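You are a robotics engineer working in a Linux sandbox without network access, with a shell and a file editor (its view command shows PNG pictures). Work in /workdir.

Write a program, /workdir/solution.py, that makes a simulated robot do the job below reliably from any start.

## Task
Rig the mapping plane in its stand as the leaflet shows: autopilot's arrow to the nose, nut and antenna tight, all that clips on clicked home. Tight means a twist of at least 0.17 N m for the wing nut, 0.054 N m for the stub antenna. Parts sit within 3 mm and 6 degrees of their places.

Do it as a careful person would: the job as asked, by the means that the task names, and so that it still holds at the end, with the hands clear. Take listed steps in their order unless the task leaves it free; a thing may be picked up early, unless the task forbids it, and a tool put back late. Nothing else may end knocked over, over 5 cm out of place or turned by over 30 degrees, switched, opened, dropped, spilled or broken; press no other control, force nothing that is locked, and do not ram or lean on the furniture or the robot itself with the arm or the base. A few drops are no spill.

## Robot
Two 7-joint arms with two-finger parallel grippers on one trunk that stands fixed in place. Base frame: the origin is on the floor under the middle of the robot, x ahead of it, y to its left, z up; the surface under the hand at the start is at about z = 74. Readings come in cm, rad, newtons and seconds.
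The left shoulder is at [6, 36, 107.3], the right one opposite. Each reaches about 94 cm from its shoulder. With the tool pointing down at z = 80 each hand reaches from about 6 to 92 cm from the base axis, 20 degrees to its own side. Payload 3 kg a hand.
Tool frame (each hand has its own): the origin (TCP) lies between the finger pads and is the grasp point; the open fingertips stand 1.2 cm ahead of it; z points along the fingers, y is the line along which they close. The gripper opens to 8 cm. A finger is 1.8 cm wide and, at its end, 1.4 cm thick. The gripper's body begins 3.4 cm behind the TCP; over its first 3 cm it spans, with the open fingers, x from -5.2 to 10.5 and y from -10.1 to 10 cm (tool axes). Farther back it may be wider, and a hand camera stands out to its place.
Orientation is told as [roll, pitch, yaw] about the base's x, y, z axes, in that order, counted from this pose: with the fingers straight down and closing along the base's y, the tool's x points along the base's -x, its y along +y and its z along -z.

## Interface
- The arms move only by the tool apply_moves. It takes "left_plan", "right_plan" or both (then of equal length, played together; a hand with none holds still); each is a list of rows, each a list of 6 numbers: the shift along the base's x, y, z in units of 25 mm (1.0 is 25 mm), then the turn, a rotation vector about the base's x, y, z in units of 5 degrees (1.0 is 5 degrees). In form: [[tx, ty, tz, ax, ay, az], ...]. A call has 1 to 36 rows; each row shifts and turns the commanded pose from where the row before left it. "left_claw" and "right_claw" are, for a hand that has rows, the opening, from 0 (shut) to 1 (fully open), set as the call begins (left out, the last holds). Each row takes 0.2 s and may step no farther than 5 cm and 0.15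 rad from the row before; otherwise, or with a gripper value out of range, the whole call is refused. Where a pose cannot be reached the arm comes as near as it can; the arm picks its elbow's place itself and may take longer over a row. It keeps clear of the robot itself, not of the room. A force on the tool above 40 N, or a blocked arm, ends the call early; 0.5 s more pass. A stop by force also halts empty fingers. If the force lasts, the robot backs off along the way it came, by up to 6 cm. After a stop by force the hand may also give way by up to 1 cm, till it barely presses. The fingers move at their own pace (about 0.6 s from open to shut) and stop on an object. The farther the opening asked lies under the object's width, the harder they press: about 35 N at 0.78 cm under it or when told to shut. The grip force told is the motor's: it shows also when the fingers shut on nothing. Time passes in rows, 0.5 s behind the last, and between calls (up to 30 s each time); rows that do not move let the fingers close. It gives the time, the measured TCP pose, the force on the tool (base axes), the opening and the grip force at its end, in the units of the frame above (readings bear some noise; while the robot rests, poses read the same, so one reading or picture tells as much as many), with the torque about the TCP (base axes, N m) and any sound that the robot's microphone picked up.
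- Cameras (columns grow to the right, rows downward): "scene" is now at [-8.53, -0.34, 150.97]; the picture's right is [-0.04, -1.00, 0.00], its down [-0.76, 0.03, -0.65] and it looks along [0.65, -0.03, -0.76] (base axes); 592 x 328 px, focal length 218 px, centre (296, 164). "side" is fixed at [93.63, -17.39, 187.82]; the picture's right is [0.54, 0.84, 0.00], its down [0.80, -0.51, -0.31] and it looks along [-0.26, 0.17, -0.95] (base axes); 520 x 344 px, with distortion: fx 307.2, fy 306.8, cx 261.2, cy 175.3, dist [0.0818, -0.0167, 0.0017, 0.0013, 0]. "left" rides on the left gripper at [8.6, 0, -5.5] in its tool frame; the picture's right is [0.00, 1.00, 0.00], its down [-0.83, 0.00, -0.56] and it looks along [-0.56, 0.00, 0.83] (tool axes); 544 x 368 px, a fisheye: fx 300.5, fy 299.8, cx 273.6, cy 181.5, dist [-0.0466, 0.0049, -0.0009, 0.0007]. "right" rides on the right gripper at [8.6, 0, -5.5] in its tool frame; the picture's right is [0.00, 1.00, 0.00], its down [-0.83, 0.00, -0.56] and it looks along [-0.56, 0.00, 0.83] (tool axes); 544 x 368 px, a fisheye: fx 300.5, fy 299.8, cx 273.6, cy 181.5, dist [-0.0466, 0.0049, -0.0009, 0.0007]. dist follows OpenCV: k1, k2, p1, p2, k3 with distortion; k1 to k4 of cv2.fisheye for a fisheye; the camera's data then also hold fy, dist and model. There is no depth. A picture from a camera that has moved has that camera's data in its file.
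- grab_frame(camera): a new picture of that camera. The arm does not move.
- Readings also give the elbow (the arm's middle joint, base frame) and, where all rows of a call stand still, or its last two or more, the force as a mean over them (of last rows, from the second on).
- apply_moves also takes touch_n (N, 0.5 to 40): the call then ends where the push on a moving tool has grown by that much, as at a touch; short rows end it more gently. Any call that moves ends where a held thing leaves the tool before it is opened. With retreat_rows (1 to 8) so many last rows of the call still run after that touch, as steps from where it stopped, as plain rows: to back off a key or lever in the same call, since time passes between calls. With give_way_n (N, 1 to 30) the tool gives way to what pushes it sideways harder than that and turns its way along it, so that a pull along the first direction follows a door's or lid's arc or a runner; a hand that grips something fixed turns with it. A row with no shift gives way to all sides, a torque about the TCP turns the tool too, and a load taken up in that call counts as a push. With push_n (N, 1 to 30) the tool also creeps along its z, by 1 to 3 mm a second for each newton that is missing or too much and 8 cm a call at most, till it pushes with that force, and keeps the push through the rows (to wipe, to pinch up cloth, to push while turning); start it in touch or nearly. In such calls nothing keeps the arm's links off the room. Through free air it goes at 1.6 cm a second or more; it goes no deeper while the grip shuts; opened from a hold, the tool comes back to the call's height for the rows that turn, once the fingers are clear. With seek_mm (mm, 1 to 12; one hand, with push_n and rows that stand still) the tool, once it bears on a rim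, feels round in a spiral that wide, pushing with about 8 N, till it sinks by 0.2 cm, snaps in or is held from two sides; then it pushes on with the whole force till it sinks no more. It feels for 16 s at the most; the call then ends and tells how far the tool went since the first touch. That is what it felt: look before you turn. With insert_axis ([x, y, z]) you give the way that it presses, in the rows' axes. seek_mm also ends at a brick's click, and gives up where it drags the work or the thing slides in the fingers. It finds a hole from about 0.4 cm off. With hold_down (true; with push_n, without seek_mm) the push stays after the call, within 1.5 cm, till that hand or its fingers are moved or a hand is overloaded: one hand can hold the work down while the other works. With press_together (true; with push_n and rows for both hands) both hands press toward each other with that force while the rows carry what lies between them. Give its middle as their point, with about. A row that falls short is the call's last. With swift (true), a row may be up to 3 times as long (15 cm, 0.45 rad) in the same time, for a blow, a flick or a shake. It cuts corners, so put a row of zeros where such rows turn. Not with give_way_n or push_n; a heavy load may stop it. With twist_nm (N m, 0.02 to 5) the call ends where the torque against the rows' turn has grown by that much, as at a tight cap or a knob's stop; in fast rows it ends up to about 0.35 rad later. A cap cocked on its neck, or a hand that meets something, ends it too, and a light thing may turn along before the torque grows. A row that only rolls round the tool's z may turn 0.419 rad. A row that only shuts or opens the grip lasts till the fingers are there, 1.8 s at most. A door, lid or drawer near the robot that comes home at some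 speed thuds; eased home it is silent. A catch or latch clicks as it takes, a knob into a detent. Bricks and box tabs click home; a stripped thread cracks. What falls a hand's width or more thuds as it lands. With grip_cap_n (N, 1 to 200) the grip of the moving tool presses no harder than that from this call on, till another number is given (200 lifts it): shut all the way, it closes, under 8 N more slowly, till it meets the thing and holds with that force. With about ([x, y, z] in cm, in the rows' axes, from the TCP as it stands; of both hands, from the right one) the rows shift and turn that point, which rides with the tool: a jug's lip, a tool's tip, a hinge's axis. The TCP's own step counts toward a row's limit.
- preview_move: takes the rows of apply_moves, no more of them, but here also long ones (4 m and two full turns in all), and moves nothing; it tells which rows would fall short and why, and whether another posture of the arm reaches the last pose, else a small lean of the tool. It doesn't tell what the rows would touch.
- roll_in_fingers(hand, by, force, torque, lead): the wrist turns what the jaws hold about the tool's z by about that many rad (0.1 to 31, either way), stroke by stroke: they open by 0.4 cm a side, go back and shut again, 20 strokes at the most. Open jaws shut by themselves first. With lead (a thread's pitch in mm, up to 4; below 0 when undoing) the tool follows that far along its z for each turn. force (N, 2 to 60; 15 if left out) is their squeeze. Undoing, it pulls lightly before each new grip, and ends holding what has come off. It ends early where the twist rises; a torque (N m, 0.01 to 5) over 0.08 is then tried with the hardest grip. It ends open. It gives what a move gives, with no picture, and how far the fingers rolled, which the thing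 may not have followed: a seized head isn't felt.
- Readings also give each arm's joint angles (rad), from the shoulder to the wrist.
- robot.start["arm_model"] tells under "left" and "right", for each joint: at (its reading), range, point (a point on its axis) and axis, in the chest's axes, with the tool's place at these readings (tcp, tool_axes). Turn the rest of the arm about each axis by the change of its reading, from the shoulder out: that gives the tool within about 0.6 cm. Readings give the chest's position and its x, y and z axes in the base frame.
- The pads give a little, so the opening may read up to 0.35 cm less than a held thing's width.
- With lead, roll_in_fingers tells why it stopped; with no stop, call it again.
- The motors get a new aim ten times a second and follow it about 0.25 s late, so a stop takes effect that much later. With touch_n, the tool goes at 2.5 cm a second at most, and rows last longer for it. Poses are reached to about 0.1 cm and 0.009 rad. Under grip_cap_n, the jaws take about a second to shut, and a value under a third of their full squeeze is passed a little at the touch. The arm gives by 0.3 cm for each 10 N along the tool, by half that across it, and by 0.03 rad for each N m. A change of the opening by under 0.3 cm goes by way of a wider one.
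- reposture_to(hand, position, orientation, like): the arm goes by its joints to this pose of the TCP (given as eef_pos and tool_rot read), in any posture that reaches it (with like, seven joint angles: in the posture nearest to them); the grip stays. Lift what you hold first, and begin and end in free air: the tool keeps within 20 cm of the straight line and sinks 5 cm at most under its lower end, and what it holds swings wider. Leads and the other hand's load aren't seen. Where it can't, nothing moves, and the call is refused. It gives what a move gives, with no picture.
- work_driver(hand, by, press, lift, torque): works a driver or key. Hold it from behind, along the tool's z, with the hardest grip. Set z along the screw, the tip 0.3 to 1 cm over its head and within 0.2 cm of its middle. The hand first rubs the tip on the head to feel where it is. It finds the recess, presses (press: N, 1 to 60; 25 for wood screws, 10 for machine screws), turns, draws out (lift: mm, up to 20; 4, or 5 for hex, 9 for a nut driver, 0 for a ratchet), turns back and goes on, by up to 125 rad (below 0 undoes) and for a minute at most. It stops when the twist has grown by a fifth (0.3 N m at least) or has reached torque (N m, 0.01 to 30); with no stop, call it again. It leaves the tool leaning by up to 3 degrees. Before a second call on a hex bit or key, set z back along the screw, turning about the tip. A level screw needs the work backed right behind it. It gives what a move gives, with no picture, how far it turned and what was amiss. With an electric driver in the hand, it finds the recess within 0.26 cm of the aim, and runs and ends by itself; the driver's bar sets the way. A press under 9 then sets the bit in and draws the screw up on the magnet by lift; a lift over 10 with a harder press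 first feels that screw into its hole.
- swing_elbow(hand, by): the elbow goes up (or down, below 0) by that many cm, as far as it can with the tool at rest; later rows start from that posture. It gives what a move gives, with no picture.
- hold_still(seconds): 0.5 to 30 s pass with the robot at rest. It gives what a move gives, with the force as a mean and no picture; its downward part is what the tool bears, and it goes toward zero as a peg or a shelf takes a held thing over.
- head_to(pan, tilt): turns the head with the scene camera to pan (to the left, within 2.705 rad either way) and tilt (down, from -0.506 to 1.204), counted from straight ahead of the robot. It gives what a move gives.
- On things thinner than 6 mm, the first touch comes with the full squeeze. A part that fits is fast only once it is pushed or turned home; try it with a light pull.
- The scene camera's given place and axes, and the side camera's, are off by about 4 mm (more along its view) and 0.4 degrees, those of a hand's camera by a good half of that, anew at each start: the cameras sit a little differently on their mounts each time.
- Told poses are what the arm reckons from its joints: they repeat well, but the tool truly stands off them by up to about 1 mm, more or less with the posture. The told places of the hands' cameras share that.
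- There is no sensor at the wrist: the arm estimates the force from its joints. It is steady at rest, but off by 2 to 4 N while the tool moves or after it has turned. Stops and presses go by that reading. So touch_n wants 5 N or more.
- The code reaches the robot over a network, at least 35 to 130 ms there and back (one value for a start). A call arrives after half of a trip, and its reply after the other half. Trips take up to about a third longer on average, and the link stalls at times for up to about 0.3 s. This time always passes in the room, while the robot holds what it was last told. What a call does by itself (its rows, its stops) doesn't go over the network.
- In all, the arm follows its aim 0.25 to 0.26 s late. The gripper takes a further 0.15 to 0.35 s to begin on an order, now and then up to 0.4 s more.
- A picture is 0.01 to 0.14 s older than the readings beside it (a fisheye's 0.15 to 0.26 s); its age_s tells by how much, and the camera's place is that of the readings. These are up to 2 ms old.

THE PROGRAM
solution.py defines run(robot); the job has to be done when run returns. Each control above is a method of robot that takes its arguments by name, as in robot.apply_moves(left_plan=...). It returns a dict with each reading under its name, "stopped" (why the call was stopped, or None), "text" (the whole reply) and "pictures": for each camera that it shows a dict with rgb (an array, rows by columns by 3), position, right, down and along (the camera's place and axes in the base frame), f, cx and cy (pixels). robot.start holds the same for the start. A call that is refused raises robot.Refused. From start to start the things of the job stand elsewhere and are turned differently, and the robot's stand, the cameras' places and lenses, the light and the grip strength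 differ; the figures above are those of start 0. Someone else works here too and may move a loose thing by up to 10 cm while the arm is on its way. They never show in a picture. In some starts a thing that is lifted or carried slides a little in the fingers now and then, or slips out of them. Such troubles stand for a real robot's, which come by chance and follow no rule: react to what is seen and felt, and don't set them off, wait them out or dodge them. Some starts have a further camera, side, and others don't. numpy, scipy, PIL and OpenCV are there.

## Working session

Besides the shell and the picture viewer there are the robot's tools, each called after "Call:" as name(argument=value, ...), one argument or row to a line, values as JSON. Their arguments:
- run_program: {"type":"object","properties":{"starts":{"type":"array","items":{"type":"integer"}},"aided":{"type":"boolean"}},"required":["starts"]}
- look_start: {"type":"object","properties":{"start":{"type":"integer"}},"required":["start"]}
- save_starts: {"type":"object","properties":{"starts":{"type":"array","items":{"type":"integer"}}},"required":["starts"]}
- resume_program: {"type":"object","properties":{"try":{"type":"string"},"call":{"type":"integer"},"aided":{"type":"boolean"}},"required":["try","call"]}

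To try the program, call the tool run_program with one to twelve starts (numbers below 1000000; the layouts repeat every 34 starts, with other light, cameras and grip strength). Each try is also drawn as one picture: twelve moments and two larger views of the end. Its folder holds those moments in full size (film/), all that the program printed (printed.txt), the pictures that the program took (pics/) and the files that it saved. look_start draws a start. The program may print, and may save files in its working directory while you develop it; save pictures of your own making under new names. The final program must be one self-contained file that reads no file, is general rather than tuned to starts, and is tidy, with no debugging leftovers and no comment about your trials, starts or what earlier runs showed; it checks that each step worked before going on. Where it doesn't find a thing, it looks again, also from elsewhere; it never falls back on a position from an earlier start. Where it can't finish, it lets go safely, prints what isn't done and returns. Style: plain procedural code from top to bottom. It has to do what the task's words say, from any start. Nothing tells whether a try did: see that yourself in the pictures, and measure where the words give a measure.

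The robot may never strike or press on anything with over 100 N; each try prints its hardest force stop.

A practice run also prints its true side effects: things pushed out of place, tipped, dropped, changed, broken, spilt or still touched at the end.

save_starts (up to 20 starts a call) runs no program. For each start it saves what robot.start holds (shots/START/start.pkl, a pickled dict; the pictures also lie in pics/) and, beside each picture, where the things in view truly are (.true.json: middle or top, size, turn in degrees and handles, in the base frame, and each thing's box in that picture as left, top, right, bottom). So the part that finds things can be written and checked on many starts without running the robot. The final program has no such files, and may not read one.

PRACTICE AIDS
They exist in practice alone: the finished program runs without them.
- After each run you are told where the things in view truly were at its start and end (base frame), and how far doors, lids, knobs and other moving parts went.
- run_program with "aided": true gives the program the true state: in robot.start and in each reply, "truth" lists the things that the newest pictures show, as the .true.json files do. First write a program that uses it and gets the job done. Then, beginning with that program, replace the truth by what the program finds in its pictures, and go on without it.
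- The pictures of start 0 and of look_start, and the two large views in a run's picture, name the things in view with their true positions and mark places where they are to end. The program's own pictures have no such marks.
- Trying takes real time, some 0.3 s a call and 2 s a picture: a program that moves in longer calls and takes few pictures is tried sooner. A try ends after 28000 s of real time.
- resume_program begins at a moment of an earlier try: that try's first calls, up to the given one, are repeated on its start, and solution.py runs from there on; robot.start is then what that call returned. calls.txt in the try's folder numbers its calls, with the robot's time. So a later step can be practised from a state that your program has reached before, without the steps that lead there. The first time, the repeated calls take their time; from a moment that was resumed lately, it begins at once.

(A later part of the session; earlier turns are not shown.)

```bash
cd /workdir && cat src/70_job.py src/75_look.py
```

```text
# ---------------------------------------------------------------- getting about

def yaw_and_tilt(tool):
    yaw = np.arctan2(-tool[0, 1] - tool[1, 0], tool[1, 1] - tool[0, 0])
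    return yaw, turn_between(turn(z=yaw) @ DOWN, tool)


def route(hand, goal):
    """Tool poses from above where the hand is to above the goal, clear of all things."""
    start, maps = job.aim[hand], height_maps(poses_of())
    (yaw, tilt), (end_yaw, end_tilt) = yaw_and_tilt(start), yaw_and_tilt(goal)
    change = solve_arm(hand, [goal])[0][0] - joints_now(hand)
    swing = SIDE[hand] * (change[6] - change[0])
    swing += wrapped(end_yaw - yaw - swing)
    points = np.vstack([BODY_POINTS[::3], finger_points(0)[::5], finger_points(WIDEST)[::5]])
    if job.load:
        model = MODELS[job.load.part.kind]
        points = np.vstack([points, carry(job.load.held, model.skin[model.skin_picks])])
    for farthest, height in itertools.product((100, 72, 62, 50), (14, 18, 23, 29)):
        corners = np.array([start[:3, 3], start[:3, 3], goal[:3, 3], goal[:3, 3]])
        corners[:, 2] = np.maximum(corners[:, 2], job.table + height)
        corners[1:3, 0] = np.minimum(corners[1:3, 0], farthest)
        marks = np.cumsum(np.r_[0, length(np.diff(corners, axis=0))] / 4.4
                          + [0, 1e-6, 1e-6, 1e-6])
        marks[2:] += max(np.hypot(swing, length(end_tilt - tilt)) / 0.14 - (marks[2] - marks[1]), 0)
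        path = []
        for mark in np.linspace(0, marks[-1], 2 * int(marks[-1]) + 3):
            part = np.interp(mark, marks, [0, 0, 1, 1])
            path.append(shift(*(np.interp(mark, marks, axis) for axis in corners.T))
                        @ turn(*tilt + part * (end_tilt - tilt)) @ turn(z=yaw + part * swing) @ DOWN)
        joints, strain = solve_arm(hand, path)
        if (margins_kept(placed(path, points) - UP, maps[3:]).all() and arm_is_clear(hand, path, joints, maps).all()
                and np.isfinite(strain[2:-2]).all()):
            break
    return path[::2]


def travel(hand, goal, opening=None):
    """Rise, cross over and come down to the goal."""
    path = route(hand, goal)
    glide(hand, [path[0], *path, path[-1], goal], opening=opening)
    joints = solve_arm(hand, [goal])[0][0]
    if np.abs(joints - joints_now(hand)).max() > 0.45 or length(tool_pose(hand)[:3, 3] - goal[:3, 3]) > 0.5:
        note("joints off", joints_now(hand) - joints)  # DEV
        reposture(hand, goal, joints)


def parking(hand):
    return shift(37, SIDE[hand] * 50, job.table + 38) @ turn(z=-SIDE[hand] * 70 * DEG) @ DOWN


def park(hand):
    if length(job.aim[hand][:3, 3] - parking(hand)[:3, 3]) > 1:
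        travel(hand, parking(hand))


def work_with(hand):
    """Only one hand at a time is over the work."""
    park(HANDS[hand == "left"])
    job.hand = hand


# ---------------------------------------------------------------- looking

KIT = (("leaflet", 1), ("green wing", 1), ("red wing", 1), ("rest", 2), ("hatch", 1), ("tailplane", 1), ("pod", 2),
       ("clamp", 1), ("battery", 1), ("camera", 1), ("autopilot", 1), ("fin", 1), ("winglet", 2), ("antenna", 1),
       ("gps", 1), ("nut", 1), ("servo", 2))

# How high over the table a fallen part may lie: on it, on the stand or another part, or on the plane.
LEVELS = (0, 0.8, 2.2, 4.4, 6.1, 8.4, 9.8)

# In the fingers these show only their edge, so a small slide cannot be told.
EDGE_ON = ("winglet", "fin")


def new_thing(kind, pose):
    step = next((number for number, step in enumerate(STEPS) if step.kind == kind), None)
    return Record(kind=kind, pose=pose, step=step, seated=step is None, last_seen=None, doubted=False, moves=0,
                  staged=False, keep_off=[])


def lose(thing):
    if thing.pose is not None:
        thing.last_seen, thing.pose = middle_of(thing), None


def sweep(stations):
    """Pictures from both hands, side by side high over the table."""
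    views = []
    for x, y, pitch, opening in stations:
        move_both({hand: shift(x, y + SIDE[hand] * 26, job.table + 32) @ turn(y=pitch * DEG) @ DOWN for hand in HANDS},
                  opening)
        views += [take_view(hand) for hand in HANDS]
    return views


def survey():
    """Find out how the cameras sit on the hands, and where the table and all things on it are."""
    views = sweep([(53, 0, 24, 8), (53, 21, 24, 6), (72, 18, 8, 4), (75, 0, 8, 8), (72, -18, 8, 7), (53, -21, 24, 3)])
    for hand in HANDS:
        own = [view for view in views if view.hand == hand]
        told = np.mean([inverse(view.tool) @ view.told for view in own], 0)
        told[:3, :3] = Rotation.from_matrix(told[:3, :3]).as_matrix()
        job.mount[hand] = fit_mount(own, told)
        for view in own:
            view.pose = view.tool @ job.mount[hand]
    for stations in ([], [(46, -16, 10, 8), (62, -16, 30, 8), (62, 16, 30, 8), (46, 16, 10, 8)]):
        views += sweep(stations)
        volume = paint_volume(views, MAP_CORNER, MAP_CORNER + np.multiply(MAP_SIZE, MAP_CELL), job.table)
        job.things = [new_thing(kind, pose) for pose in find(views, volume, "fuselage", 1, [])
                      for kind in ("fuselage", "stand")]
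        if job.things:
            break
    else:
        raise Trouble("the plane is nowhere to be seen")
    job.top = cv2.resize(volume.top, MAP_SIZE[::-1], interpolation=cv2.INTER_NEAREST) > 0
    strike_out(volume, "stand", thing_called("stand").pose)
    for kind, count in KIT:
        poses = find(views, volume, kind, count, poses_of())
        job.things += [new_thing(kind, pose) for pose in poses + [None] * (count - len(poses))]
    for number in {thing.step for thing in loose_parts()}:
        part_for(number)
    note("survey", {k: v[:3] for k, v in DEBUG.items() if len(v) > dict(KIT).get(k, 1) or not v})  # DEV


def look_around(place, radius, height, count):
    """Pictures of a place from so many sides."""
    views, maps = [], height_maps(poses_of())
    turns = [turn(z=yaw * DEG) @ turn(y=pitch * DEG) @ DOWN @ shift(*-job.mount["left"][:3, 3])
             for yaw in range(0, 360, 30) for pitch in (-20, 0, 15, 30)]
    for eye in place + ring(0, 0, height, radius, count):
        tools = np.vstack([shift(*eye) @ shift(-back, 0, up) @ turns for back in (0, 8, 16) for up in (0, 6)])
        cameras = tools @ job.mount["left"]
        rays = place - cameras[:, :3, 3]
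        askance = np.arccos((rays * (cameras[:, :3, 2] - 0.15 * cameras[:, :3, 1])).sum(1) / length(rays) / 1.02)
        tight = margins_kept(placed(tools, np.vstack([KEY_POINTS, finger_points(WIDEST)[::20]])), maps[3:]) == 0
        costs = np.array([stance_costs(hand, tools, WIDEST, maps)[0] + 6 * askance ** 2 + 1.5 * (hand != job.hand)
                          + 0.2 * length(cameras[:, :3, 3] - eye) + 0.2 * length(tools[:, :3, 0] - job.aim[hand][:3, 0])
                          + 5 * tight for hand in HANDS])
        hand, k = np.unravel_index(costs.argmin(), costs.shape)
        if costs.min() < np.inf:
            work_with(HANDS[hand])
            travel(job.hand, tools[k], WIDEST)
            views.append(take_view(job.hand))
    return views


def find_missing(views, place, levels):
    """Look in pictures of a place for all things that are lost, and then closely at the parts that turn up."""
    missing = [thing for thing in job.things if thing.pose is None]
    for level in levels:
        wanted = [thing for thing in missing if thing.pose is None and (not level or thing.last_seen is not None)]
        if not wanted:
            break
        volume = paint_volume(views, place[:2] - 30, place[:2] + 30, job.table + level)
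        for kind, pose in poses_of():
            strike_out(volume, kind, pose)
        for thing in wanted:
            downs = FALLEN.get(thing.kind, ())
            thing.pose = next(iter(find(views, volume, thing.kind, 1, poses_of(), downs)), None)
            note("looked for", thing.kind, level, DEBUG[thing.kind][:3], thing.pose is not None and thing.pose[:3, 3])  # DEV
    for thing in missing:
        if thing.pose is not None:
            thing.last_seen = None
            if thing.kind in GRIPS:
                examine(thing)


def examine(part):
    """Make sure of a part, and of which way up it lies, from close by on four sides."""
    size = MODELS[part.kind].radius
    views = look_around(middle_of(part), 11.0, 13 + size, 4)
    score, pose = which_way_up(views, part.kind, part.pose, near_to(poses_of(part), part.kind, part.pose))
    part.pose = pose if score > 0.35 else None
    note("examined", part.kind, score, carry(pose, MODELS[part.kind].middle), "up", pose[2, :3], DEBUG["way"])  # DEV


def search(thing):
    """Look for a thing around where it was last."""
    place = np.r_[thing.last_seen[:2], job.table]
    find_missing(look_around(place, 9.0, 27, 3), place, LEVELS)
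    thing.last_seen = None


def uncover(part):
    """Look all over the table for a part, and then under the wings."""
    for place in itertools.product((45, 75), (45, 15, -15, -45), [job.table]):
        if part.pose is None:
            find_missing(look_around(np.array(place), 12.0, 27, 3), np.array(place), LEVELS[:1])
    if part.pose is None:
        wing = next((thing for thing in loose_parts() if thing.kind.endswith("wing") and not thing.moves), None)
        if not wing or not move_aside(wing):
            raise Hopeless(f"the {part.kind} is nowhere to be seen")


def fit_again(thing, views, reaches):
    """A thing's pose fitted anew, and its agreement with the last picture that should show it."""
    others = near_to(poses_of(thing), thing.kind, thing.pose)
    if thing.kind == "fuselage":
        spread = [0.15, 0.15, 0.06, 0.001, 0.001, 0.002]
    elif thing.kind.endswith("wing") or lean(thing.pose) > 3 * DEG:
        spread = [0.3, 0.3, 0.3, 0.05, 0.05, 0.05]
    else:
        spread = [0.3, 0.3, 0.06, 0.004, 0.004, 0.05]
    pose = fit_pose(views, thing.kind, thing.pose, spread, others, reaches)
    if not thing.seated:
        views = [max(views[::-1], key=lambda view: min(share_in_sight(view, thing.kind, pose, others), 0.6))]
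    return pose, agreement(views, thing.kind, pose, others)


def refit(thing, views, reaches):
    """Fit a thing anew to close pictures; tells whether it may still be there."""
    pose, score = fit_again(thing, views, reaches)
    share = max(share_in_sight(view, thing.kind, pose, near_to(poses_of(thing), thing.kind, pose)) for view in views)
    note("refit", thing.kind, pose[:3, 3] - thing.pose[:3, 3], turn_between(thing.pose, pose) / DEG, score, "seen", share)  # DEV
    if score > 0.3:
        thing.pose = pose
    return score > 0.3 or share < 0.3


def strayed(view):
    """The loose parts that this picture should show well, and does not."""
    return [part for part in loose_parts() if length(middle_of(part) - view.pose[:3, 3]) < 30
            and share_in_sight(view, part.kind, part.pose, poses_of(part)) > 0.9
            and fit_again(part, [view], (8, 4, 3))[1] < 0.12]


def refit_load(views):
    """See how the held part has slid or turned in the fingers; tells whether it can be made out."""
    kind, held = job.load.part.kind, job.load.held
    own = [changed(view, tool=SAME, pose=job.mount[view.hand], load=[]) for view in views[-1:]]
    steps = [(0, 0, down, 0, tilt, 0) for down, tilt in ((0, 0), (0.5, 0), (1.2, 0), (0.2, 0.2), (0.2, -0.2))]
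    spread = [0.2, 0.05, 0.4, 0.02, 0.15, 0.02]
    if ASKEW in job.load.hold.uses:
        steps += [np.r_[0, 0, 0, share * turn_onto(axis * np.sign(axis[1]), (0, 1, 0))]
                  for axis in held[:3, :3].T if abs(axis[1]) > 0.4 for share in (0.5, 1)]
        spread = [0.4, 0.2, 0.4, 0.15, 0.15, 0.15]
    fits = [fit_pose(own, kind, nudged(held, np.array(step), 0.35 * UP), spread, (), (14, 8, 4, 3)) for step in steps]
    scores = [agreement(own, kind, fit) + 0.05 * (fit is fits[0]) for fit in fits]
    wide = fits[np.argmax(scores)]
    pose = fit_pose(own, kind, wide, [0.03, 0.05, 0.2, 0.005, 0.04, 0.005], (), (4, 3), expected=held)
    m = MODELS[kind].middle  # DEV
    note("in hand", kind, "wide", carry(wide, m) - carry(held, m), turn_between(held, wide) / DEG, agreement(own, kind, wide), "tight",  # DEV
         carry(pose, m) - carry(held, m), turn_between(held, pose) / DEG, agreement(own, kind, pose))  # DEV
    if agreement(own, kind, wide) > agreement(own, kind, pose) + 0.08:
        pose = wide
    corners = MODELS[kind].corners
    least = 0.35 if kind in EDGE_ON else 0.15
    if length(carry(pose, corners) - carry(held, corners)).mean() > least and max(scores) > 0.3:
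        note("SLID")  # DEV
        job.load.held = pose
        views[-1].load = [(kind, views[-1].tool @ pose)]
    return max(scores) > 0.22
```

```bash
cd /workdir && cat src/20_models.py src/40_search.py
```

```text
# ---------------------------------------------------------------- the kit
# Each part is drawn as it sits on the plane: x to the tail, z up, its foot at z = 0.

def fuselage_shape():
    bay, deck, half = 6.12e0, 8.42e0, 2.99e0
    front, step, back, belly = -18.98e0, -4.98e0, 5.05e0, 3.05e0
    tail = 7.85e0
    solids = [(WHITE, box((front, step), span(half), (belly, bay))),
              (WHITE, mirrored([(step, half, belly), (step, half, deck), (back, half, belly), (back, half, deck),
                                (10.09e0, 0.42e0, deck), (10.31e0, 1.02e0, 6.68e0)])),
              (ORANGE, mirrored([(front, 2.59e0, 8.53e0), (front, 3.03e0, 8.1), (front, 2.87e0, belly),
                                 (-20.74e0, 1.92e0, 7.60e0), (-20.52e0, 2.34e0, 3.6), (-21.56e0, 1.32e0, 6.52e0),
                                 (-21.82e0, 1.42e0, 4.3), (-22.30e0, 0.5, 5.4)])),
              (BLACK, rod(6.94e0, [(0.58e0, 10.3), (0.56e0, 13.6)])),
              (GREY, box((13.53e0, 18.47e0), span(1.17e0), (6.24e0, tail)))]
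    socket, base, stud, pin, pin_top = 7.80e0, 0.81e0, 0.24e0, 0.29e0, 10.49e0
    solids += [(GREY, post(socket, 0, [(base, deck), (base, 8.65e0)])),
               (WOOD, post(socket, 0, [(0.31e0, 8.6), (0.21e0, 9.53e0)])),
               (GREY, post(0, 0, [(stud, deck), (stud, 11.54e0)]))]
    pins = [(x, y, deck, pin_top, pin) for x in span(2.50e0) for y in span(1.80e0)]
    pins += [(x, 0, tail, 9.84e0, 0.23e0) for x in span(1.25e0, 16.05e0)]
    pins += [(x, y, bay, 6.70e0, 0.18e0) for x in span(5.00e0, -11.99e0) for y in span(2.15e0)]
    solids += [(GREY, post(x, y, [(radius, foot), (radius, top - 0.15), (radius - 0.08, top)]))
               for x, y, foot, top, radius in pins]
    bays = [(-15.61e0, 2.63e0, 1.71e0), (-10.90e0, 1.62e0, 1.92e0), (-7.35e0, 1.47e0, 1.58e0)]
    return solids, [(WHITE, oblong(span(long, x), span(wide), bay)) for x, long, wide in bays], 0.3


def stand_shape():
    board, bar = 0.50e0, span(1.58e0, -0.19e0)
    solids = [box((-22.84e0, 19.40e0), span(3.98e0), (0, board)), box(bar, span(27.46e0), (0, board)),
              box((-22.75e0, -22.07e0), span(1.17e0), (board, 5.71e0)), box((15.03e0, 19.30e0), span(1.18e0), (board, 6.11e0))]
    solids += [box(bar, span(0.58e0, side * y), (board, 8.48e0)) for y in (10.99e0, 25.97e0) for side in (1, -1)]
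    solids += [box(span(0.88e0, x), (side * 3.05, side * 3.78e0), (board, 4.08e0)) for x in (-15.48e0, 2.00e0)
               for side in (1, -1)]
    return [(WOOD, solid) for solid in solids], [], 0.7


def leaflet_shape():
    return [(WHITE, mirrored([(0, 21.0e0, 0), (14.85e0, 21.0e0, 25.7e0), (14.85, 21.0, 0)]))], [], 1.0


def rest_shape():
    solids = [box(span(0.68e0, x), span(3.39e0), (0, 1.50e0)) for x in span(9.0e0)]
    return [(WOOD, solid) for solid in solids + [box(span(9.0), span(0.79e0), (0, 0.41e0))]], [], 0.5


def wing_shape(side, band):
    root, tip, top = 3.20e0, 28.00e0, 2.12e0
    inner = np.array([(-4.42e0, 0.29e0), (-4.0, 0.91e0), (-3.2, 1.11e0), (-1.8, 1.30e0), (0, 1.13e0), (2.0, 0.80e0),
                      (4.42e0, 0.12e0), (-4.07e0, 0)])
    outer = np.array([(-3.20e0, 0.19e0), (-3.2, 0.35e0), (-2.5, 0.82e0), (-1.4, 0.97e0), (0, 0.90e0), (1.6, 0.63e0),
                      (3.59e0, 0.12e0), (-3.04e0, 0)])
    stations = [root, 19.99e0, 23.97e0, tip]
    ribs = [np.insert(inner + (outer - inner) * (y - root) / (tip - root), 1, side * y, axis=1) for y in stations]
    solids = [(colour, np.vstack(ribs[k:k + 2])) for k, colour in enumerate((WHITE, band, WHITE))]
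    block = 1.14e0
    solids.append((GREY, box(span(4.20e0), (side * 0.49e0, side * root), (0, block))))
    marks = [(GREY, ring(x, side * 1.8, block, 0.31e0)) for x in span(2.50e0)]
    wall, gap = 0.34e0, 0.12e0
    for x, y, long, wide in ((-0.60e0, 9.21e0, 1.8, 0.8), (-0.61e0, 16.49e0, 1.15, 0.6), (-0.61e0, 26.57e0, 1.99e0, 0.6)):
        solids.append((GREY, box(span(long + wall, x), span(wide + wall, side * y), (0.4, top))))
        marks.append((GREY, oblong(span(long + gap, x), span(wide + gap, side * y), top)))
    return solids, marks, 0.35


def battery_shape():
    return [(BLUE, box(span(2.56e0), span(1.57e0), (0, 3.31e0)))], [], 0.2


def camera_shape():
    return [(BLACK, box(span(1.47e0), span(1.76e0), (0, 3.31e0)))], [], 0.2


def autopilot_shape():
    top, point, base, half = 3.23e0, -1.15e0, 0.30e0, 0.93e0
    arrow = [(x, y, z) for x, y in ((point, 0), (base, half), (base, -half)) for z in (top - 0.05, top + 0.04)]
    return [(PURPLE, box(span(1.36e0), span(1.47e0), (0, top))), (WHITE, np.array(arrow))], [], 0.15


def hatch_shape():
    top, peg = 2.30e0, 0.22
    return [(ORANGE, box(span(6.88e0), span(2.77e0), (0, top))),
            (GREY, post(-0.02e0, 0, [(peg, top), (peg, 3.3)]))], [], 0.3


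def gps_shape():
    radius = 1.56e0
    return [(BLACK, post(0, 0, [(radius, 0), (radius, 1.24e0), (1.2, 1.30e0), (0.5, 1.40e0)], 32))], [], 0.2


def clamp_shape():
    top = 0.80e0
    holes = [(0, 0)] + [(x, y) for x in span(2.50e0) for y in span(1.80e0)]
    return ([(BLACK, rounded(3.81e0, 2.70e0, 0.82e0, (0, top)))],
            [(BLACK, ring(x, y, top, 0.41e0, 12)) for x, y in holes], 0.25)


def nut_shape():
    radius, top = 1.23e0, 1.49e0
    return ([(RED, post(0, 0, [(0.80e0, 0), (radius, 0.38e0), (radius, top)], 24))],
            [(RED, ring(0, 0, top, 0.27e0, 12))], 0.2)


def servo_shape():
    top = 2.34e0
    return [(BLUE, box(span(1.12e0), span(0.59e0), (0, top))),
            (WHITE, box(span(0.97e0, -0.01e0), span(0.20e0), (2.55, 2.7)))], [], 0.12


def pod_shape():
    axis, body = 2.17, 1.2
    solids = [(WHITE, rod(axis, [(1.04, -4.02), (body, -3.45), (body, 1.19), (0.39, 3.19)])),
              (GREY, box(span(1.76), span(0.77), (0, 1.2))),
              (BLACK, rod(axis, [(0.93, -4.05), (0.93, -4.83)])),
              (BLUE, rod(axis, [(0.93, -4.8), (0.93, -5.21)])),
              (ORANGE, rod(axis, [(0.76, -5.15), (0.62, -5.85), (0.08, -6.67)]))]
    blade = np.array([(0, 0.6, 0.3), (0, 0.6, -0.3), (0.18, 2.3, 0.56), (-0.18, 2.3, -0.56),
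                      (0.07, 4.0, 0.42), (-0.07, 4.0, -0.42), (0, 5.05, 0.08), (0, 5.05, -0.08)])
    solids += [(BLACK, blade * [1, side, side] + [-5.49, 0, axis]) for side in (1, -1)]
    return solids, [], 0.2


def blade_shape(foot, edge, half):
    """A grey foot with an orange blade on it."""
    return [(GREY, foot), (ORANGE, mirrored([(x, half, z) for x, z in edge]))], [], 0.18


def winglet_shape():
    foot, top = 0.91e0, 5.33e0
    return blade_shape(box(span(1.95e0), span(0.58e0), (0, foot)),
                       [(-1.76e0, foot), (1.94e0, foot), (2.72e0, top), (0.76e0, top)], 0.22e0)


def fin_shape():
    foot, top = 1.39e0, 8.10e0
    return blade_shape(rounded(2.38e0, 0.89e0, 0.40e0, (0, foot)),
                       [(-2.05e0, foot), (2.24e0, foot), (2.78e0, top), (0.62e0, top)], 0.30e0)


def tailplane_shape():
    top = 0.8
    edge = [(-2.55e0, 1.39e0), (-0.24e0, 8.8), (2.46e0, 8.8)]
    return ([(WHITE, mirrored([(x, y, z) for x, y in edge for z in (0, top)]))],
            [(WHITE, ring(x, 0, top, 0.34e0, 12)) for x in span(1.25)], 0.3)


def antenna_shape():
    collar, shoulder = 0.84e0, 1.13e0
    return [(WOOD, post(0, 0, [(collar, 0), (collar, shoulder)])),
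            (BLACK, post(0, 0, [(0.59e0, shoulder), (0.59e0, 3.5), (0.39e0, 5.85e0), (0.34e0, 6.0)]))], [], 0.18


# The gripper, in the tool's frame; a finger's inner face lies at y = 0.

def finger_shape():
    pad, heel = 0.94, -0.51
    outline = [(side * x, z) for x, z in ((0.85, heel), (0.82, 0.98), (0.61, 1.2)) for side in (1, -1)]
    return [(BLACK, np.array([(x, y, z) for x, z in outline for y in (0, pad)])),
            (WHITE, np.array([(x, y, z) for x, z in outline for y in (pad, 1.43)])),
            (WHITE, np.vstack([box(span(0.86), (0.79, 1.54), [heel]), box(span(1.03), (1.73, 2.5), [-2.2])])),
            (WHITE, box(span(1.05), (1.14, 2.48), (-3.6, -2.27)))], [], 0.12


SHAPES = {"fuselage": fuselage_shape(), "stand": stand_shape(), "leaflet": leaflet_shape(), "rest": rest_shape(),
          "green wing": wing_shape(1, GREEN), "red wing": wing_shape(-1, RED), "battery": battery_shape(),
          "camera": camera_shape(), "autopilot": autopilot_shape(), "hatch": hatch_shape(), "gps": gps_shape(),
          "clamp": clamp_shape(), "nut": nut_shape(), "servo": servo_shape(), "pod": pod_shape(),
          "winglet": winglet_shape(), "fin": fin_shape(), "tailplane": tailplane_shape(),
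          "antenna": antenna_shape(), "finger": finger_shape()}


def agreement(views, kind, pose, others=()):
    """How well the pictures show the thing at this pose, from 0 to 1, by its outline and its paints."""
    model = MODELS[kind]
    picks = model.skin_picks
    drawn, outline = 0.0, 1.5
    painted, counted = np.zeros(len(PAINTS)), np.zeros(len(PAINTS))
    for view in views:
        cue = edge_cues(view, kind, pose, others, 3)
        if not cue:
            continue
        slack = 1.0 + 0.04 * length(cue.pull)[:, None]
        match = (cue.strength * (0.4 + 0.6 * cue.own) * np.exp(-0.5 * (cue.offsets / slack) ** 2)).max(1)
        drawn += (cue.weight * np.minimum(1.5 * match, 1))[cue.outline].sum()
        outline += cue.weight[cue.outline].sum()
        eye = carry(inverse(pose), view.pose[:3, 3])
        rays = eye - model.skin[picks]
        seen = picks[(rays * model.skin_normals[picks]).sum(1) > 0.25 * length(rays)]
        seen = seen[~hidden_by(model, SAME, model.skin[seen], eye, -0.012)]
        seen = seen[in_sight(view, carry(pose, model.skin[seen]), others)]
        if len(seen):
            paints = model.skin_colours[seen]
            rgb = sample(view.image, project(view, carry(pose, model.skin[seen])))
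            painted += np.bincount(paints, likeness(view, rgb, paints), len(PAINTS))
            counted += np.bincount(paints, minlength=len(PAINTS))
    shares = np.sqrt(counted + 1e-9)
    return drawn / outline * (painted / shares).sum() / shares.sum()


# ---------------------------------------------------------------- finding things by their paints

CELL, LAYER, LAYERS = 0.4, 0.7, 13


def paint_volume(views, low, high, table):
    """For a grid over the table, the mean odds of each paint in the pictures that show a cell."""
    xs, ys = (np.arange(low[k], high[k], CELL, dtype=np.float32) for k in (0, 1))
    points = np.stack(np.meshgrid(xs, ys, np.float32(table), indexing="ij"), -1)[:, :, 0]
    sums = np.zeros((LAYERS, len(xs), len(ys), len(PAINTS) + 1), np.uint16)
    for view in views:
        odds = paint_odds(view, cv2.resize(view.image, None, fx=0.5, fy=0.5, interpolation=cv2.INTER_AREA))
        odds = np.dstack([odds, np.ones_like(odds[..., 0])])
        free = np.ones(odds.shape[:2], np.uint8)
        for finger in view.fingers:
            for _, corners in SHAPES["finger"][0]:
                outline = project(view, carry(view.tool @ finger, corners)) / 2
                cv2.fillConvexPoly(free, cv2.convexHull(outline.round().astype(np.int32)), 0)
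        odds *= free[..., None]
        for layer in range(LAYERS):
            points[..., 2] = table + layer * LAYER
            pixels = project(view, points)
            rays = points - view.pose[:3, 3].astype(np.float32)
            weight = 1500 * in_picture(view, pixels, 8) * (rays[..., 2] ** 2 / (rays * rays).sum(-1)) ** 1.5
            sums[layer] += (sample(odds, pixels / 2 - 0.25) * weight[..., None]).astype(np.uint16)
    odds = np.array([(255.0 * layer[..., :-1] / (layer[..., -1:] + 30.0)).astype(np.uint8) for layer in sums])
    bare = cv2.morphologyEx((odds[0, ..., TEAL] > 160).astype(np.uint8), cv2.MORPH_OPEN, np.ones((5, 5), np.uint8))
    top = np.zeros_like(bare)
    if bare.any():
        cv2.fillConvexPoly(top, cv2.convexHull(cv2.findNonZero(bare)), 1)
    return Record(odds=np.ascontiguousarray(odds.transpose(3, 0, 1, 2)), corner=np.array([*low, table]), top=top)


def stencil(kind, stance):
    """Points just inside the thing that show their paint, and points beside it that must not."""
    if kind == "leaflet":
        sheet = box((1, 3), np.linspace(-20.3, 20.3, 20), [0])
        table = np.vstack([box([-1], np.linspace(-20, 20, 20), [0]), box(range(8), span(21.8), [0])])
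        return ((np.vstack([sheet, table]), np.repeat([WHITE, TEAL], [len(sheet), len(table)])),
                (table, np.full(len(table), WHITE)))
    model = MODELS[kind]
    points, normals = carry(stance, model.skin), model.skin_normals @ stance[:3, :3].T
    low = points[:, 2] < LAYER * (LAYERS - 0.5) - 0.2
    picks = np.random.default_rng(0).permutation(np.flatnonzero(low & (normals[:, 2] > -0.3)))[:600]
    picks = picks[~hidden_by(model, stance, points[picks] + 0.1 * normals[picks], 1000 * UP, 0)]
    paints = model.skin_colours[picks]
    beside = (points[picks, None] + ring(0, 0, 0, 0.75, 8)).reshape(-1, 3)
    plan = KDTree(points[thinned(points * [1, 1, 0], 0.2), :2])
    outside = np.flatnonzero(plan.query(beside[:, :2])[0] > 0.68)
    outside = outside[spread_out(beside[outside], 40)]
    groups = [picks[paints == paint] for paint in set(paints)]
    share = 80 / sum(len(group) ** 0.7 for group in groups)
    inside = np.concatenate([group[spread_out(points[group], int(share * len(group) ** 0.7))] for group in groups])
    return (points[inside] - 0.2 * normals[inside], model.skin_colours[inside]), (beside[outside], paints[outside // 8])


def likely_poses(volume, kind, stance, count):
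    """The places and headings at which the thing, resting that way up, best suits the paints seen."""
    groups = stencil(kind, stance)
    middle = groups[0][0].mean(0) * [1, 1, 0]
    radius = length((groups[1][0] - middle)[:, :2]).max()
    pad = int(radius / CELL) + 2
    size = volume.top.shape
    padded = {paint: np.pad(volume.odds[paint], ((0, 0), (pad, pad), (pad, pad)))
              for paint in set(groups[0][1]) | set(groups[1][1])}
    best, headings = np.full(size, -1.0, np.float32), np.zeros(size, np.float32)
    for angle in np.linspace(0, 2 * np.pi, 4 * int(np.clip(2 * radius, 5, 28)), endpoint=False):
        score = np.zeros(size, np.float32)
        for (points, paints), weight in zip(groups, (1.0, -0.6)):
            cells = np.round(carry(turn(z=angle), points - middle) / [CELL, CELL, LAYER]).astype(int) + [pad, pad, 0]
            total = np.zeros(size, np.uint16)
            for (i, j, layer), paint in zip(cells, paints):
                total += padded[paint][max(layer, 0), i:i + size[0], j:j + size[1]]
            score += total * np.float32(weight / 255 / len(points))
        headings[score > best] = angle
        best = np.maximum(best, score)
    poses, best = [], best * volume.top
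    while len(poses) < count and best.max() > 0.12:
        i, j = np.unravel_index(best.argmax(), size)
        poses.append(shift(*volume.corner + [i * CELL, j * CELL, 0]) @ turn(z=headings[i, j])
                     @ shift(*-middle) @ stance)
        cv2.circle(best, (int(j), int(i)), int(np.clip(0.5 * radius, 1.5, 3.0) / CELL), -1.0, -1)
    return poses


def strike_out(volume, kind, pose):
    """Take a found thing's paints out of the volume, so that nothing else is seen in them."""
    model = MODELS[kind]
    cells = np.round((carry(pose, model.skin) - volume.corner)[:, :2] / CELL).astype(int)
    within = ((cells >= 0) & (cells < volume.top.shape)).all(1)
    for paint in set(model.skin_colours):
        covered = np.zeros(volume.top.shape, np.uint8)
        covered[tuple(cells[within & (model.skin_colours == paint)].T)] = 1
        volume.odds[paint] *= 1 - cv2.dilate(covered, np.ones((3, 3), np.uint8))


def resting(kind, pose, down):
    """The pose tipped about the thing's lowest corner till that direction of it points down, and stood on z = 0."""
    corners = carry(pose, MODELS[kind].corners)
    pose = nudged(pose, np.r_[0, 0, 0, turn_onto(pose[:3, :3] @ down, -UP)], corners[corners[:, 2].argmin()])
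    return raised(pose, -carry(pose, MODELS[kind].corners)[:, 2].min())


# The directions of a part that may point down after a fall.
SIDES, TOP = [(0, 1, 0), (1, 0, 0), (0, -1, 0), (-1, 0, 0)], [(0, 0, 1)]
FALLEN = {**dict.fromkeys(("battery", "camera", "autopilot", "hatch", "servo", "gps", "nut"), SIDES + TOP),
          **dict.fromkeys(("winglet", "fin"), [(0, 1, 0.08), (0, -1, 0.08)]),
          **dict.fromkeys(("pod", "green wing", "red wing"), TOP), "antenna": [(0, 1, 0.1), (0, -1, 0.1)]}


def at_rest(kind, pose):
    """How the part settles on z = 0 from this pose."""
    return resting(kind, pose, min([-UP, *FALLEN.get(kind, ())], key=lambda down: pose[2, :3] @ down))


FLAT = [1.0, 1.0, 0.08, 0.01, 0.01, 0.3]
LOOSE = [1.0, 1.0, 1.0, 0.25, 0.25, 0.3]
LOOK_ALIKE = {"autopilot": (90, 180, 270), "camera": (90,), "winglet": (180,), "fin": (180,), "tailplane": (180,)}


def share_in_sight(view, kind, pose, others):
    model = MODELS[kind]
    return in_sight(view, carry(pose, model.skin[model.skin_picks[::5]]), others).mean()


def best_views(views, kind, pose, others, count):
    """The views that show most of the thing."""
    middle = carry(pose, MODELS[kind].middle)
    worth = [share_in_sight(view, kind, pose, others) / length(middle - view.pose[:3, 3]) ** 2 for view in views]
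    return [views[k] for k in np.argsort(worth)[::-1][:count] if worth[k] > 0]


def near_to(others, kind, pose, distance=8.0):
    middle = carry(pose, MODELS[kind].middle)
    return [(other, place) for other, place in others if length(carry(place, MODELS[other].middle) - middle)
            < MODELS[kind].radius + MODELS[other].radius + distance]


def settle(views, kind, pose, others):
    """The best fit from a rough pose, with the poses that look like it tried too, and its agreement."""
    others = near_to(others, kind, pose)
    views = best_views(views, kind, pose, others, 4)
    if kind.endswith("wing"):
        starts = [raised(pose, 1.0) @ turn(y=tilt * DEG) for tilt in (0, -16, 16)] + [pose]
        fits = [fit_pose(views, kind, start, LOOSE, others, (14, 10, 6, 3)) for start in starts]
    else:
        first = fit_pose(views, kind, pose, FLAT, others, (8, 5, 3))
        pivot = first[:3, 3] if is_upright(first) else carry(first, MODELS[kind].middle)
        starts = [nudged(first, np.r_[0, 0, 0, 0, 0, angle * DEG], pivot) for angle in LOOK_ALIKE.get(kind, ())]
        fits = [first] + [fit_pose(views, kind, start, FLAT, others, (8, 5, 3)) for start in starts]
    return max(((agreement(views, kind, fit, others), fit) for fit in fits), key=lambda pair: pair[0])


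def find(views, volume, kind, count, others, downs=()):
    """Poses of up to so many things of a kind besides the known others, upright or with one of these sides down."""
    starts = [start for down in downs for start in likely_poses(volume, kind, resting(kind, SAME, down), 2)]
    fits, due = [], len(starts)
    for tried, start in enumerate(starts + likely_poses(volume, kind, SAME, count + 6)):
        fits.append(settle(views, kind, start, others))
        fits.sort(key=lambda pair: -pair[0])
        middles = np.array([carry(pose, MODELS[kind].middle) for _, pose in fits])
        fits = [fit for k, fit in enumerate(fits) if (length(middles[:k] - middles[k]) > 0.6 * MODELS[kind].radius).all()]
        if tried >= due and sum(score > 0.6 for score, _ in fits) >= count:
            break
    DEBUG[kind] = [round(float(f[0]), 2) for f in fits]  # DEV
    poses = [pose for score, pose in fits[:count] if score > 0.35]
    for pose in poses:
        strike_out(volume, kind, pose)
    return poses


LETTERED = ("battery", "camera", "autopilot", "gps")


def lettering(views, kind, pose, others):
    """From -1 where the part's top looks blank to 1 where it shows its print; 0 if it is out of sight."""
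    grid = np.linspace(-0.9, 0.9, 31)
    points, votes = carry(pose, box(grid, grid, [MODELS[kind].corners[:, 2].max()])), []
    for view in views:
        ray = view.pose[:3, 3] - points.mean(0)
        if kind in LETTERED and ray @ pose[:3, 2] > 0.3 * length(ray) and in_sight(view, points[::7], others).all():
            face = np.log(sample(view.image, project(view, points))[:, 0] + 25.0).reshape(31, 31)
            detail = cv2.GaussianBlur(face, None, 1.0) - cv2.GaussianBlur(face, None, 3.2)
            votes.append(np.clip((detail[3:-3, 3:-3].std() - 0.038) / 0.02, -1, 1))
    return np.mean(votes) if votes else 0.0


def which_way_up(views, kind, pose, others):
    """The best fit with any side of the part down at this place, or leaning on something, and its score."""
    model, fits = MODELS[kind], []
    middle, level = carry(pose, model.middle), carry(pose, model.corners)[:, 2].min()

    def judged(start, spread, handicap):
        fit = fit_pose(views, kind, start, spread, others, (14, 8, 5, 3))
        return agreement(views, kind, fit, others) + 0.2 * lettering(views, kind, fit, others) - handicap, fit

    for quarter in Rotation.create_group("O").as_rotvec():
        start = nudged(pose, np.r_[0, 0, 0, pose[:3, :3] @ quarter], middle)
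        lying = raised(at_rest(kind, start), level)
        if length(turn_between(start, lying)) < 30 * DEG:
            fits.append(judged(lying, FLAT, 0.02 * (not is_upright(lying))))
    fits.sort(key=lambda pair: -pair[0])
    DEBUG["way"] = [(round(float(s), 2), int(lean(f) / DEG + 0.5)) for s, f in fits[:12]]  # DEV
    fits += [judged(fit @ turn(x=roll * DEG), LOOSE, 0.05) for _, fit in fits[:3] for roll in (0, 20, -20)]
    return max(fits, key=lambda pair: pair[0])


DEBUG = {}  # DEV
```

```bash
cd /workdir && cat src/50_arms.py; cat sim.py sm.py ed.py
```

```text
# ---------------------------------------------------------------- the arms

HANDS = ("left", "right")
SIDE = {"left": 1, "right": -1}
DOWN = np.diag([-1.0, 1.0, -1.0, 1.0])
WIDEST = 8.0

# All that is known at the moment: the last readings, what each hand was last told, and the things.
job = Record(robot=None, now={}, arms={}, aim={}, opening={}, mount={}, table=74.0, top=None, things=[],
             hand="left", load=None, heard="", last_view=None, bad_spots=[])


class Trouble(Exception):
    """Something did not work, and may be tried again."""


class Hopeless(Exception):
    """The job cannot go on."""


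def call(control, **arguments):
    try:
        reply = getattr(job.robot, control)(**arguments)
    except job.robot.Refused as refusal:
        raise Trouble(str(refusal)) from refusal
    job.now.update(reply)
    job.heard += "".join(line for line in reply["text"].splitlines() if line.startswith("heard"))
    return reply


def tool_pose(hand):
    pose = shift(*job.now[hand + "_eef_pos"])
    pose[:3, :3] = Rotation.from_euler("xyz", job.now[hand + "_tool_rot"]).as_matrix()
    return pose @ DOWN


def arm_poses(hand, joints):
    """For rows of joint angles: the tool's poses, and a point on each joint's axis with that axis."""
    arm = job.arms[hand]
    poses = np.tile(arm.chest, (len(joints), 1, 1))
    points, axes = np.zeros((2, len(joints), 7, 3))
    for k, (point, axis) in enumerate(zip(arm.points, arm.axes)):
        points[:, k], axes[:, k] = poses[:, :3] @ np.r_[point, 1], poses[:, :3, :3] @ axis
        cross = np.cross(np.eye(3), axis)
        angle = (joints[:, k] - arm.at[k])[:, None, None]
        swing = np.sin(angle) * cross + (1 - np.cos(angle)) * (cross @ cross)
        poses[:, :3] += poses[:, :3, :3] @ swing @ np.c_[np.eye(3), -point]
    return poses @ arm.tool, points, axes


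def solve_arm(hand, tools):
    """Joint angles with the elbow up for each tool pose, and how strained they are (inf: out of reach)."""
    arm, side = job.arms[hand], SIDE[hand]
    tools = np.asarray(tools)
    outward = tools[:, :2, 3] - carry(arm.chest, arm.points[0])[:2]
    bearing = np.arctan2(outward[:, 1], outward[:, 0])
    yaw = np.arctan2(-tools[:, 0, 1] - tools[:, 1, 0], tools[:, 1, 1] - tools[:, 0, 0])
    low, high = arm.ranges[:, 0] + 0.1, arm.ranges[:, 1] - 0.1
    low[3], low[5] = 0.68, 0.15
    middle = (low[6] + high[6]) / 2
    joints = np.tile([0, 0.5, 0, 1.7, 0, 0.95, 0], (len(tools), 1))
    joints[:, 0], joints[:, 6] = -side * bearing, middle + wrapped(side * (yaw - bearing) - middle)
    ease = np.array([1, 1, 0.05, 1, 1, 1, 1])
    for _ in range(14):
        poses, points, axes = arm_poses(hand, joints)
        miss = np.hstack([(tools - poses)[:, :3, 3] / 30,
                          np.cross(poses[:, :3, :3], tools[:, :3, :3], axis=1).sum(2) / 2])
        slopes = np.concatenate([np.cross(axes, poses[:, None, :3, 3] - points) / 30, axes], 2) * ease[:, None]
        step = slopes @ np.linalg.solve(slopes.transpose(0, 2, 1) @ slopes + 0.002 * np.eye(6), miss[..., None])
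        joints = np.clip(joints + np.clip(ease * step[..., 0], -0.4, 0.4), low, high)
    slack = np.minimum(joints - low, high - joints)
    strain = (np.maximum(1 - slack / 0.4, 0) ** 2).sum(1) + 0.3 * joints[:, 4] ** 2
    return joints, np.where(length(miss) < 0.002, strain, np.inf)


def joints_now(hand):
    return np.array(job.now[hand + "_joint angles"], float)


def rows_through(start, goals, pace):
    """Rows of apply_moves that lead through the poses in steps of so many cm."""
    rows = []
    for goal in goals:
        way, twist = goal[:3, 3] - start[:3, 3], turn_between(start, goal)
        count = int(max(length(way) / pace, length(twist) / 0.145)) + 1
        rows += [(np.r_[way / 2.5, twist / (5 * DEG)] / count).tolist()] * count
        start = goal
    return rows


def move(hand, goals, pace=4.5, rest=0, opening=None, **options):
    """Lead the tool through the poses, then rest for so many rows. Gives why it was stopped, or None."""
    start = job.aim[hand]
    rows = rows_through(start, goals, pace) + [[0.0] * 6] * rest
    if opening is not None:
        job.opening[hand] = float(np.clip(opening, 0, WIDEST))
        options[hand + "_claw"] = job.opening[hand] / WIDEST
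    job.aim[hand] = goals[-1] if len(goals) else start
    for first in range(0, len(rows), 36):
        stopped = call("apply_moves", **{hand + "_plan": rows[first:first + 36]}, **options)["stopped"]
        options.pop(hand + "_claw", None)
        if stopped:
            job.aim[hand] = tool_pose(hand)
            if "row's line" in stopped and len(goals) == 1:
                way = goals[0][:3, 3] - start[:3, 3]
                part = (tool_pose(hand)[:3, 3] - start[:3, 3]) @ way / (way @ way + 1e-9)
                job.aim[hand] = nudged(start, part * np.r_[way, turn_between(start, goals[0])], start[:3, 3])
            return stopped
    if "push_n" in options or length(tool_pose(hand)[:3, 3] - job.aim[hand][:3, 3]) > 1.0:
        job.aim[hand] = tool_pose(hand)
    return None


def glide(hand, goals, **options):
    """A move through free air that nothing should stop; if it ends off its goal, it is mended once."""
    stopped = move(hand, goals, **options)
    there = tool_pose(hand)
    if not stopped and max(length((there - goals[-1])[:3, 3]), 10 * length(turn_between(there, goals[-1]))) > 0.28:
        note("mended", (there - goals[-1])[:3, 3], turn_between(there, goals[-1]) / DEG)  # DEV
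        move(hand, [], rest=1)
        job.aim[hand] = tool_pose(hand)
        stopped = move(hand, goals[-1:], pace=1.0, rest=1)
    if stopped:
        raise Trouble(stopped)


def move_both(goals, opening):
    plans = {hand + "_plan": rows_through(job.aim[hand], [goals[hand]], 4.5) for hand in HANDS}
    count = max(map(len, plans.values())) + 1
    plans = {name: rows + [[0.0] * 6] * (count - len(rows)) for name, rows in plans.items()}
    stopped = call("apply_moves", **plans, left_claw=opening / WIDEST, right_claw=opening / WIDEST)["stopped"]
    for hand in HANDS:
        short = stopped or length(tool_pose(hand)[:3, 3] - goals[hand][:3, 3]) > 1.0
        job.aim[hand], job.opening[hand] = tool_pose(hand) if short else goals[hand], opening


def reposture(hand, tool, joints):
    """Bring the arm back to its usual posture, in free air."""
    angles = Rotation.from_matrix((tool @ DOWN)[:3, :3]).as_euler("xyz")
    try:
        stopped = call("reposture_to", hand=hand, position=tool[:3, 3].tolist(), orientation=angles.tolist(),
                       like=joints.tolist())["stopped"]
    except Trouble:
        return
    job.aim[hand] = tool_pose(hand) if stopped else tool


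def take_view(hand):
    picture = job.robot.grab_frame(camera=hand)["pictures"][hand]
    tool, told = tool_pose(hand), shift(*picture["position"])
    told[:3, :3] = np.transpose([picture[axis] for axis in ("right", "down", "along")])
    opening = job.now[hand + "_gripper_width"]
    image = np.ascontiguousarray(picture["rgb"], np.uint8)
    view = Record(hand=hand, image=image, table=table_colour(image), tool=tool, told=told,
                  load=[(job.load.part.kind, tool @ job.load.held)] if job.load else [],
                  pose=tool @ job.mount[hand] if hand in job.mount else told,
                  lens=[float(picture[name]) for name in ("f", "fy", "cx", "cy")] + list(map(float, picture["dist"])),
                  fingers=finger_poses(job.opening[hand] if abs(job.opening[hand] - opening) < 0.12 else opening))
    job.last_view = view
    return view
from dev import *
import dev
st=pickle.load(open('shots/0/start.pkl','rb')); dev.survey=lambda:0; begin(Record(start=st)); WW=pickle.load(open('worlds.pkl','rb'))
def pick(part,plan):
    job.load=Record(part=part,plan=plan,tilt=slant(part.pose@plan.tool)/DEG,cost=0); job.hand=plan.hand
def down(goal): l=job.load; print(f'[{l.part.kind} t{l.tilt:.0f}'+(' ASKEW %.1f'%l.plan.hold.cost+str(l.plan.hold.ways[0].round(1))+' f%.1f'%l.plan.hold.floor)*(ASKEW in l.plan.hold.uses)+']',end=' '); l.part.pose=goal; job.load=None
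def put(step,part,plan):
    pick(part,plan); goal=plan.goal
    l=job.load; l.part.pose=seat_pose(step); l.part.seated=True; job.load=None
    if l.plan.cost>4.5 or lean(goal)>.02: print(f'{l.part.kind}({l.plan.cost:.1f} t{l.tilt:.0f} L{lean(goal)/DEG:.0f})',end=' ')
def sl(part,plan): print(f'[SLIDE {part.kind} {length(plan.way):.0f} t{slant(part.pose@plan.tool)/DEG:.0f}]',end=' '); part.pose=shift(*plan.way)@part.pose
dev.pick_up,dev.set_down,dev.put_in,dev.slide=pick,down,put,sl
def play(W):
    job.things=[new_thing(*w) for w in W]; job.top=np.zeros(MAP_SIZE,bool); F=W[0][1]
    a,b=map_cells(np.array([[F[0,3]-25.5,F[1,3]-70],[F[0,3]+47,F[1,3]+70]])); job.top[a[0]:a[1],b[0]:b[1]]=1
    for n in {t.step for t in loose_parts()}: part_for(n)
    for n,step in enumerate(STEPS):
        if not any(t.kind==step.kind for t in loose_parts()): job.things.append(new_thing(step.kind,seat_pose(step))); job.things[-1].seated=True; continue
        try:
            for i in range(14):
                if advance(n): break
            else: raise Trouble('loop')
        except Trouble as e:
            p=part_for(n); print('!!FAIL',step.kind,e,middle_of(p).round(),end=' '); p.pose=seat_pose(step); p.seated=True
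if __name__=='__main__':
  for s in map(int,sys.argv[1:]):
    if s in WW: t=time.time(); print(s,end=': '); play(WW[s]); print('%.0fs'%(time.time()-t),flush=True)
"""sm.py RUN [tags]: short summary of the logs of a batch"""
import sys,glob,re
for d in sorted(glob.glob(f'/workdir/runs/{sys.argv[1]}*'),key=lambda d:int(d.split('start')[-1].split('_')[0])):
    s=int(d.split('start')[-1].split('_')[0]); L=open(d+'/log.txt').read().split('\n'); out=[]; step=''; last=''
    for l in L:
        if l.startswith('==== step'): step=l.split()[2]
        elif l.startswith('pick'): last=re.match(r'pick (.*?) (left|right)',l)[1]
        elif l.startswith('TROUBLE'): out.append(f'{step}:T[{l[8:].replace("the ","").split(";")[0]}]')
        elif l.startswith('CRASH'): out.append(f'{step}:CRASH')
        elif l.startswith('seek'): out.append(f'{step}:seek')
        elif l.startswith('SLID'): out.append(f'{step}:slid({last})')
        elif l.startswith('examined'): out.append(f'{step}:ex({" ".join(l.split()[1:3])})')
        elif 'leant' in l or 'blocked' in l or 'REFUSED' in l: out.append(f'{step}:!!{l.split("|")[-1][:70]}')
        elif 'heard' in l and l.startswith('  #') and 'snap' not in l: out.append(f'{step}:{l[l.index("heard"):][:20]}')
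        elif l.startswith('==== end'): out.append(l[9:])
    print(s,f'({s%34})',' '.join(out)[:int(sys.argv[2]) if len(sys.argv)>2 else 700])
"""rep(file, name, text): replace a top-level function; sub(file, old, new): replace a unique string"""
import glob,re
def path(f): return glob.glob(f'/workdir/src/{f}*.py')[0]
def rep(new):
    new=new.strip('\n'); fn=re.match(r'def (\w+)',new).group(1)
    for p in sorted(glob.glob('/workdir/src/*.py')):
        t=open(p).read(); m=re.search(r'^def '+fn+r'\(',t,re.M)
        if m:
            b=t.find('\n\n\n',m.start()); b=len(t.rstrip('\n')) if b<0 else b
            open(p,'w').write(t[:m.start()]+new+t[b:]); return
    raise KeyError(fn)
def drop(fn):
    for p in sorted(glob.glob('/workdir/src/*.py')):
        t=open(p).read(); m=re.search(r'^def '+fn+r'\(',t,re.M)
        if m:
            b=t.find('\n\n\n',m.start())
            open(p,'w').write(t[:m.start()]+t[b+3:] if b>=0 else t[:m.start()].rstrip('\n')+'\n'); return
    raise KeyError(fn)
def sub(old,new,n=1):
    hits=[p for p in sorted(glob.glob('/workdir/src/*.py')) if old in open(p).read()]
    assert sum(open(p).read().count(old) for p in hits)==n or (n==0 and hits),(old,hits,sum(open(p).read().count(old) for p in hits))
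    for p in hits:
        t=open(p).read(); open(p,'w').write(t.replace(old,new))
```

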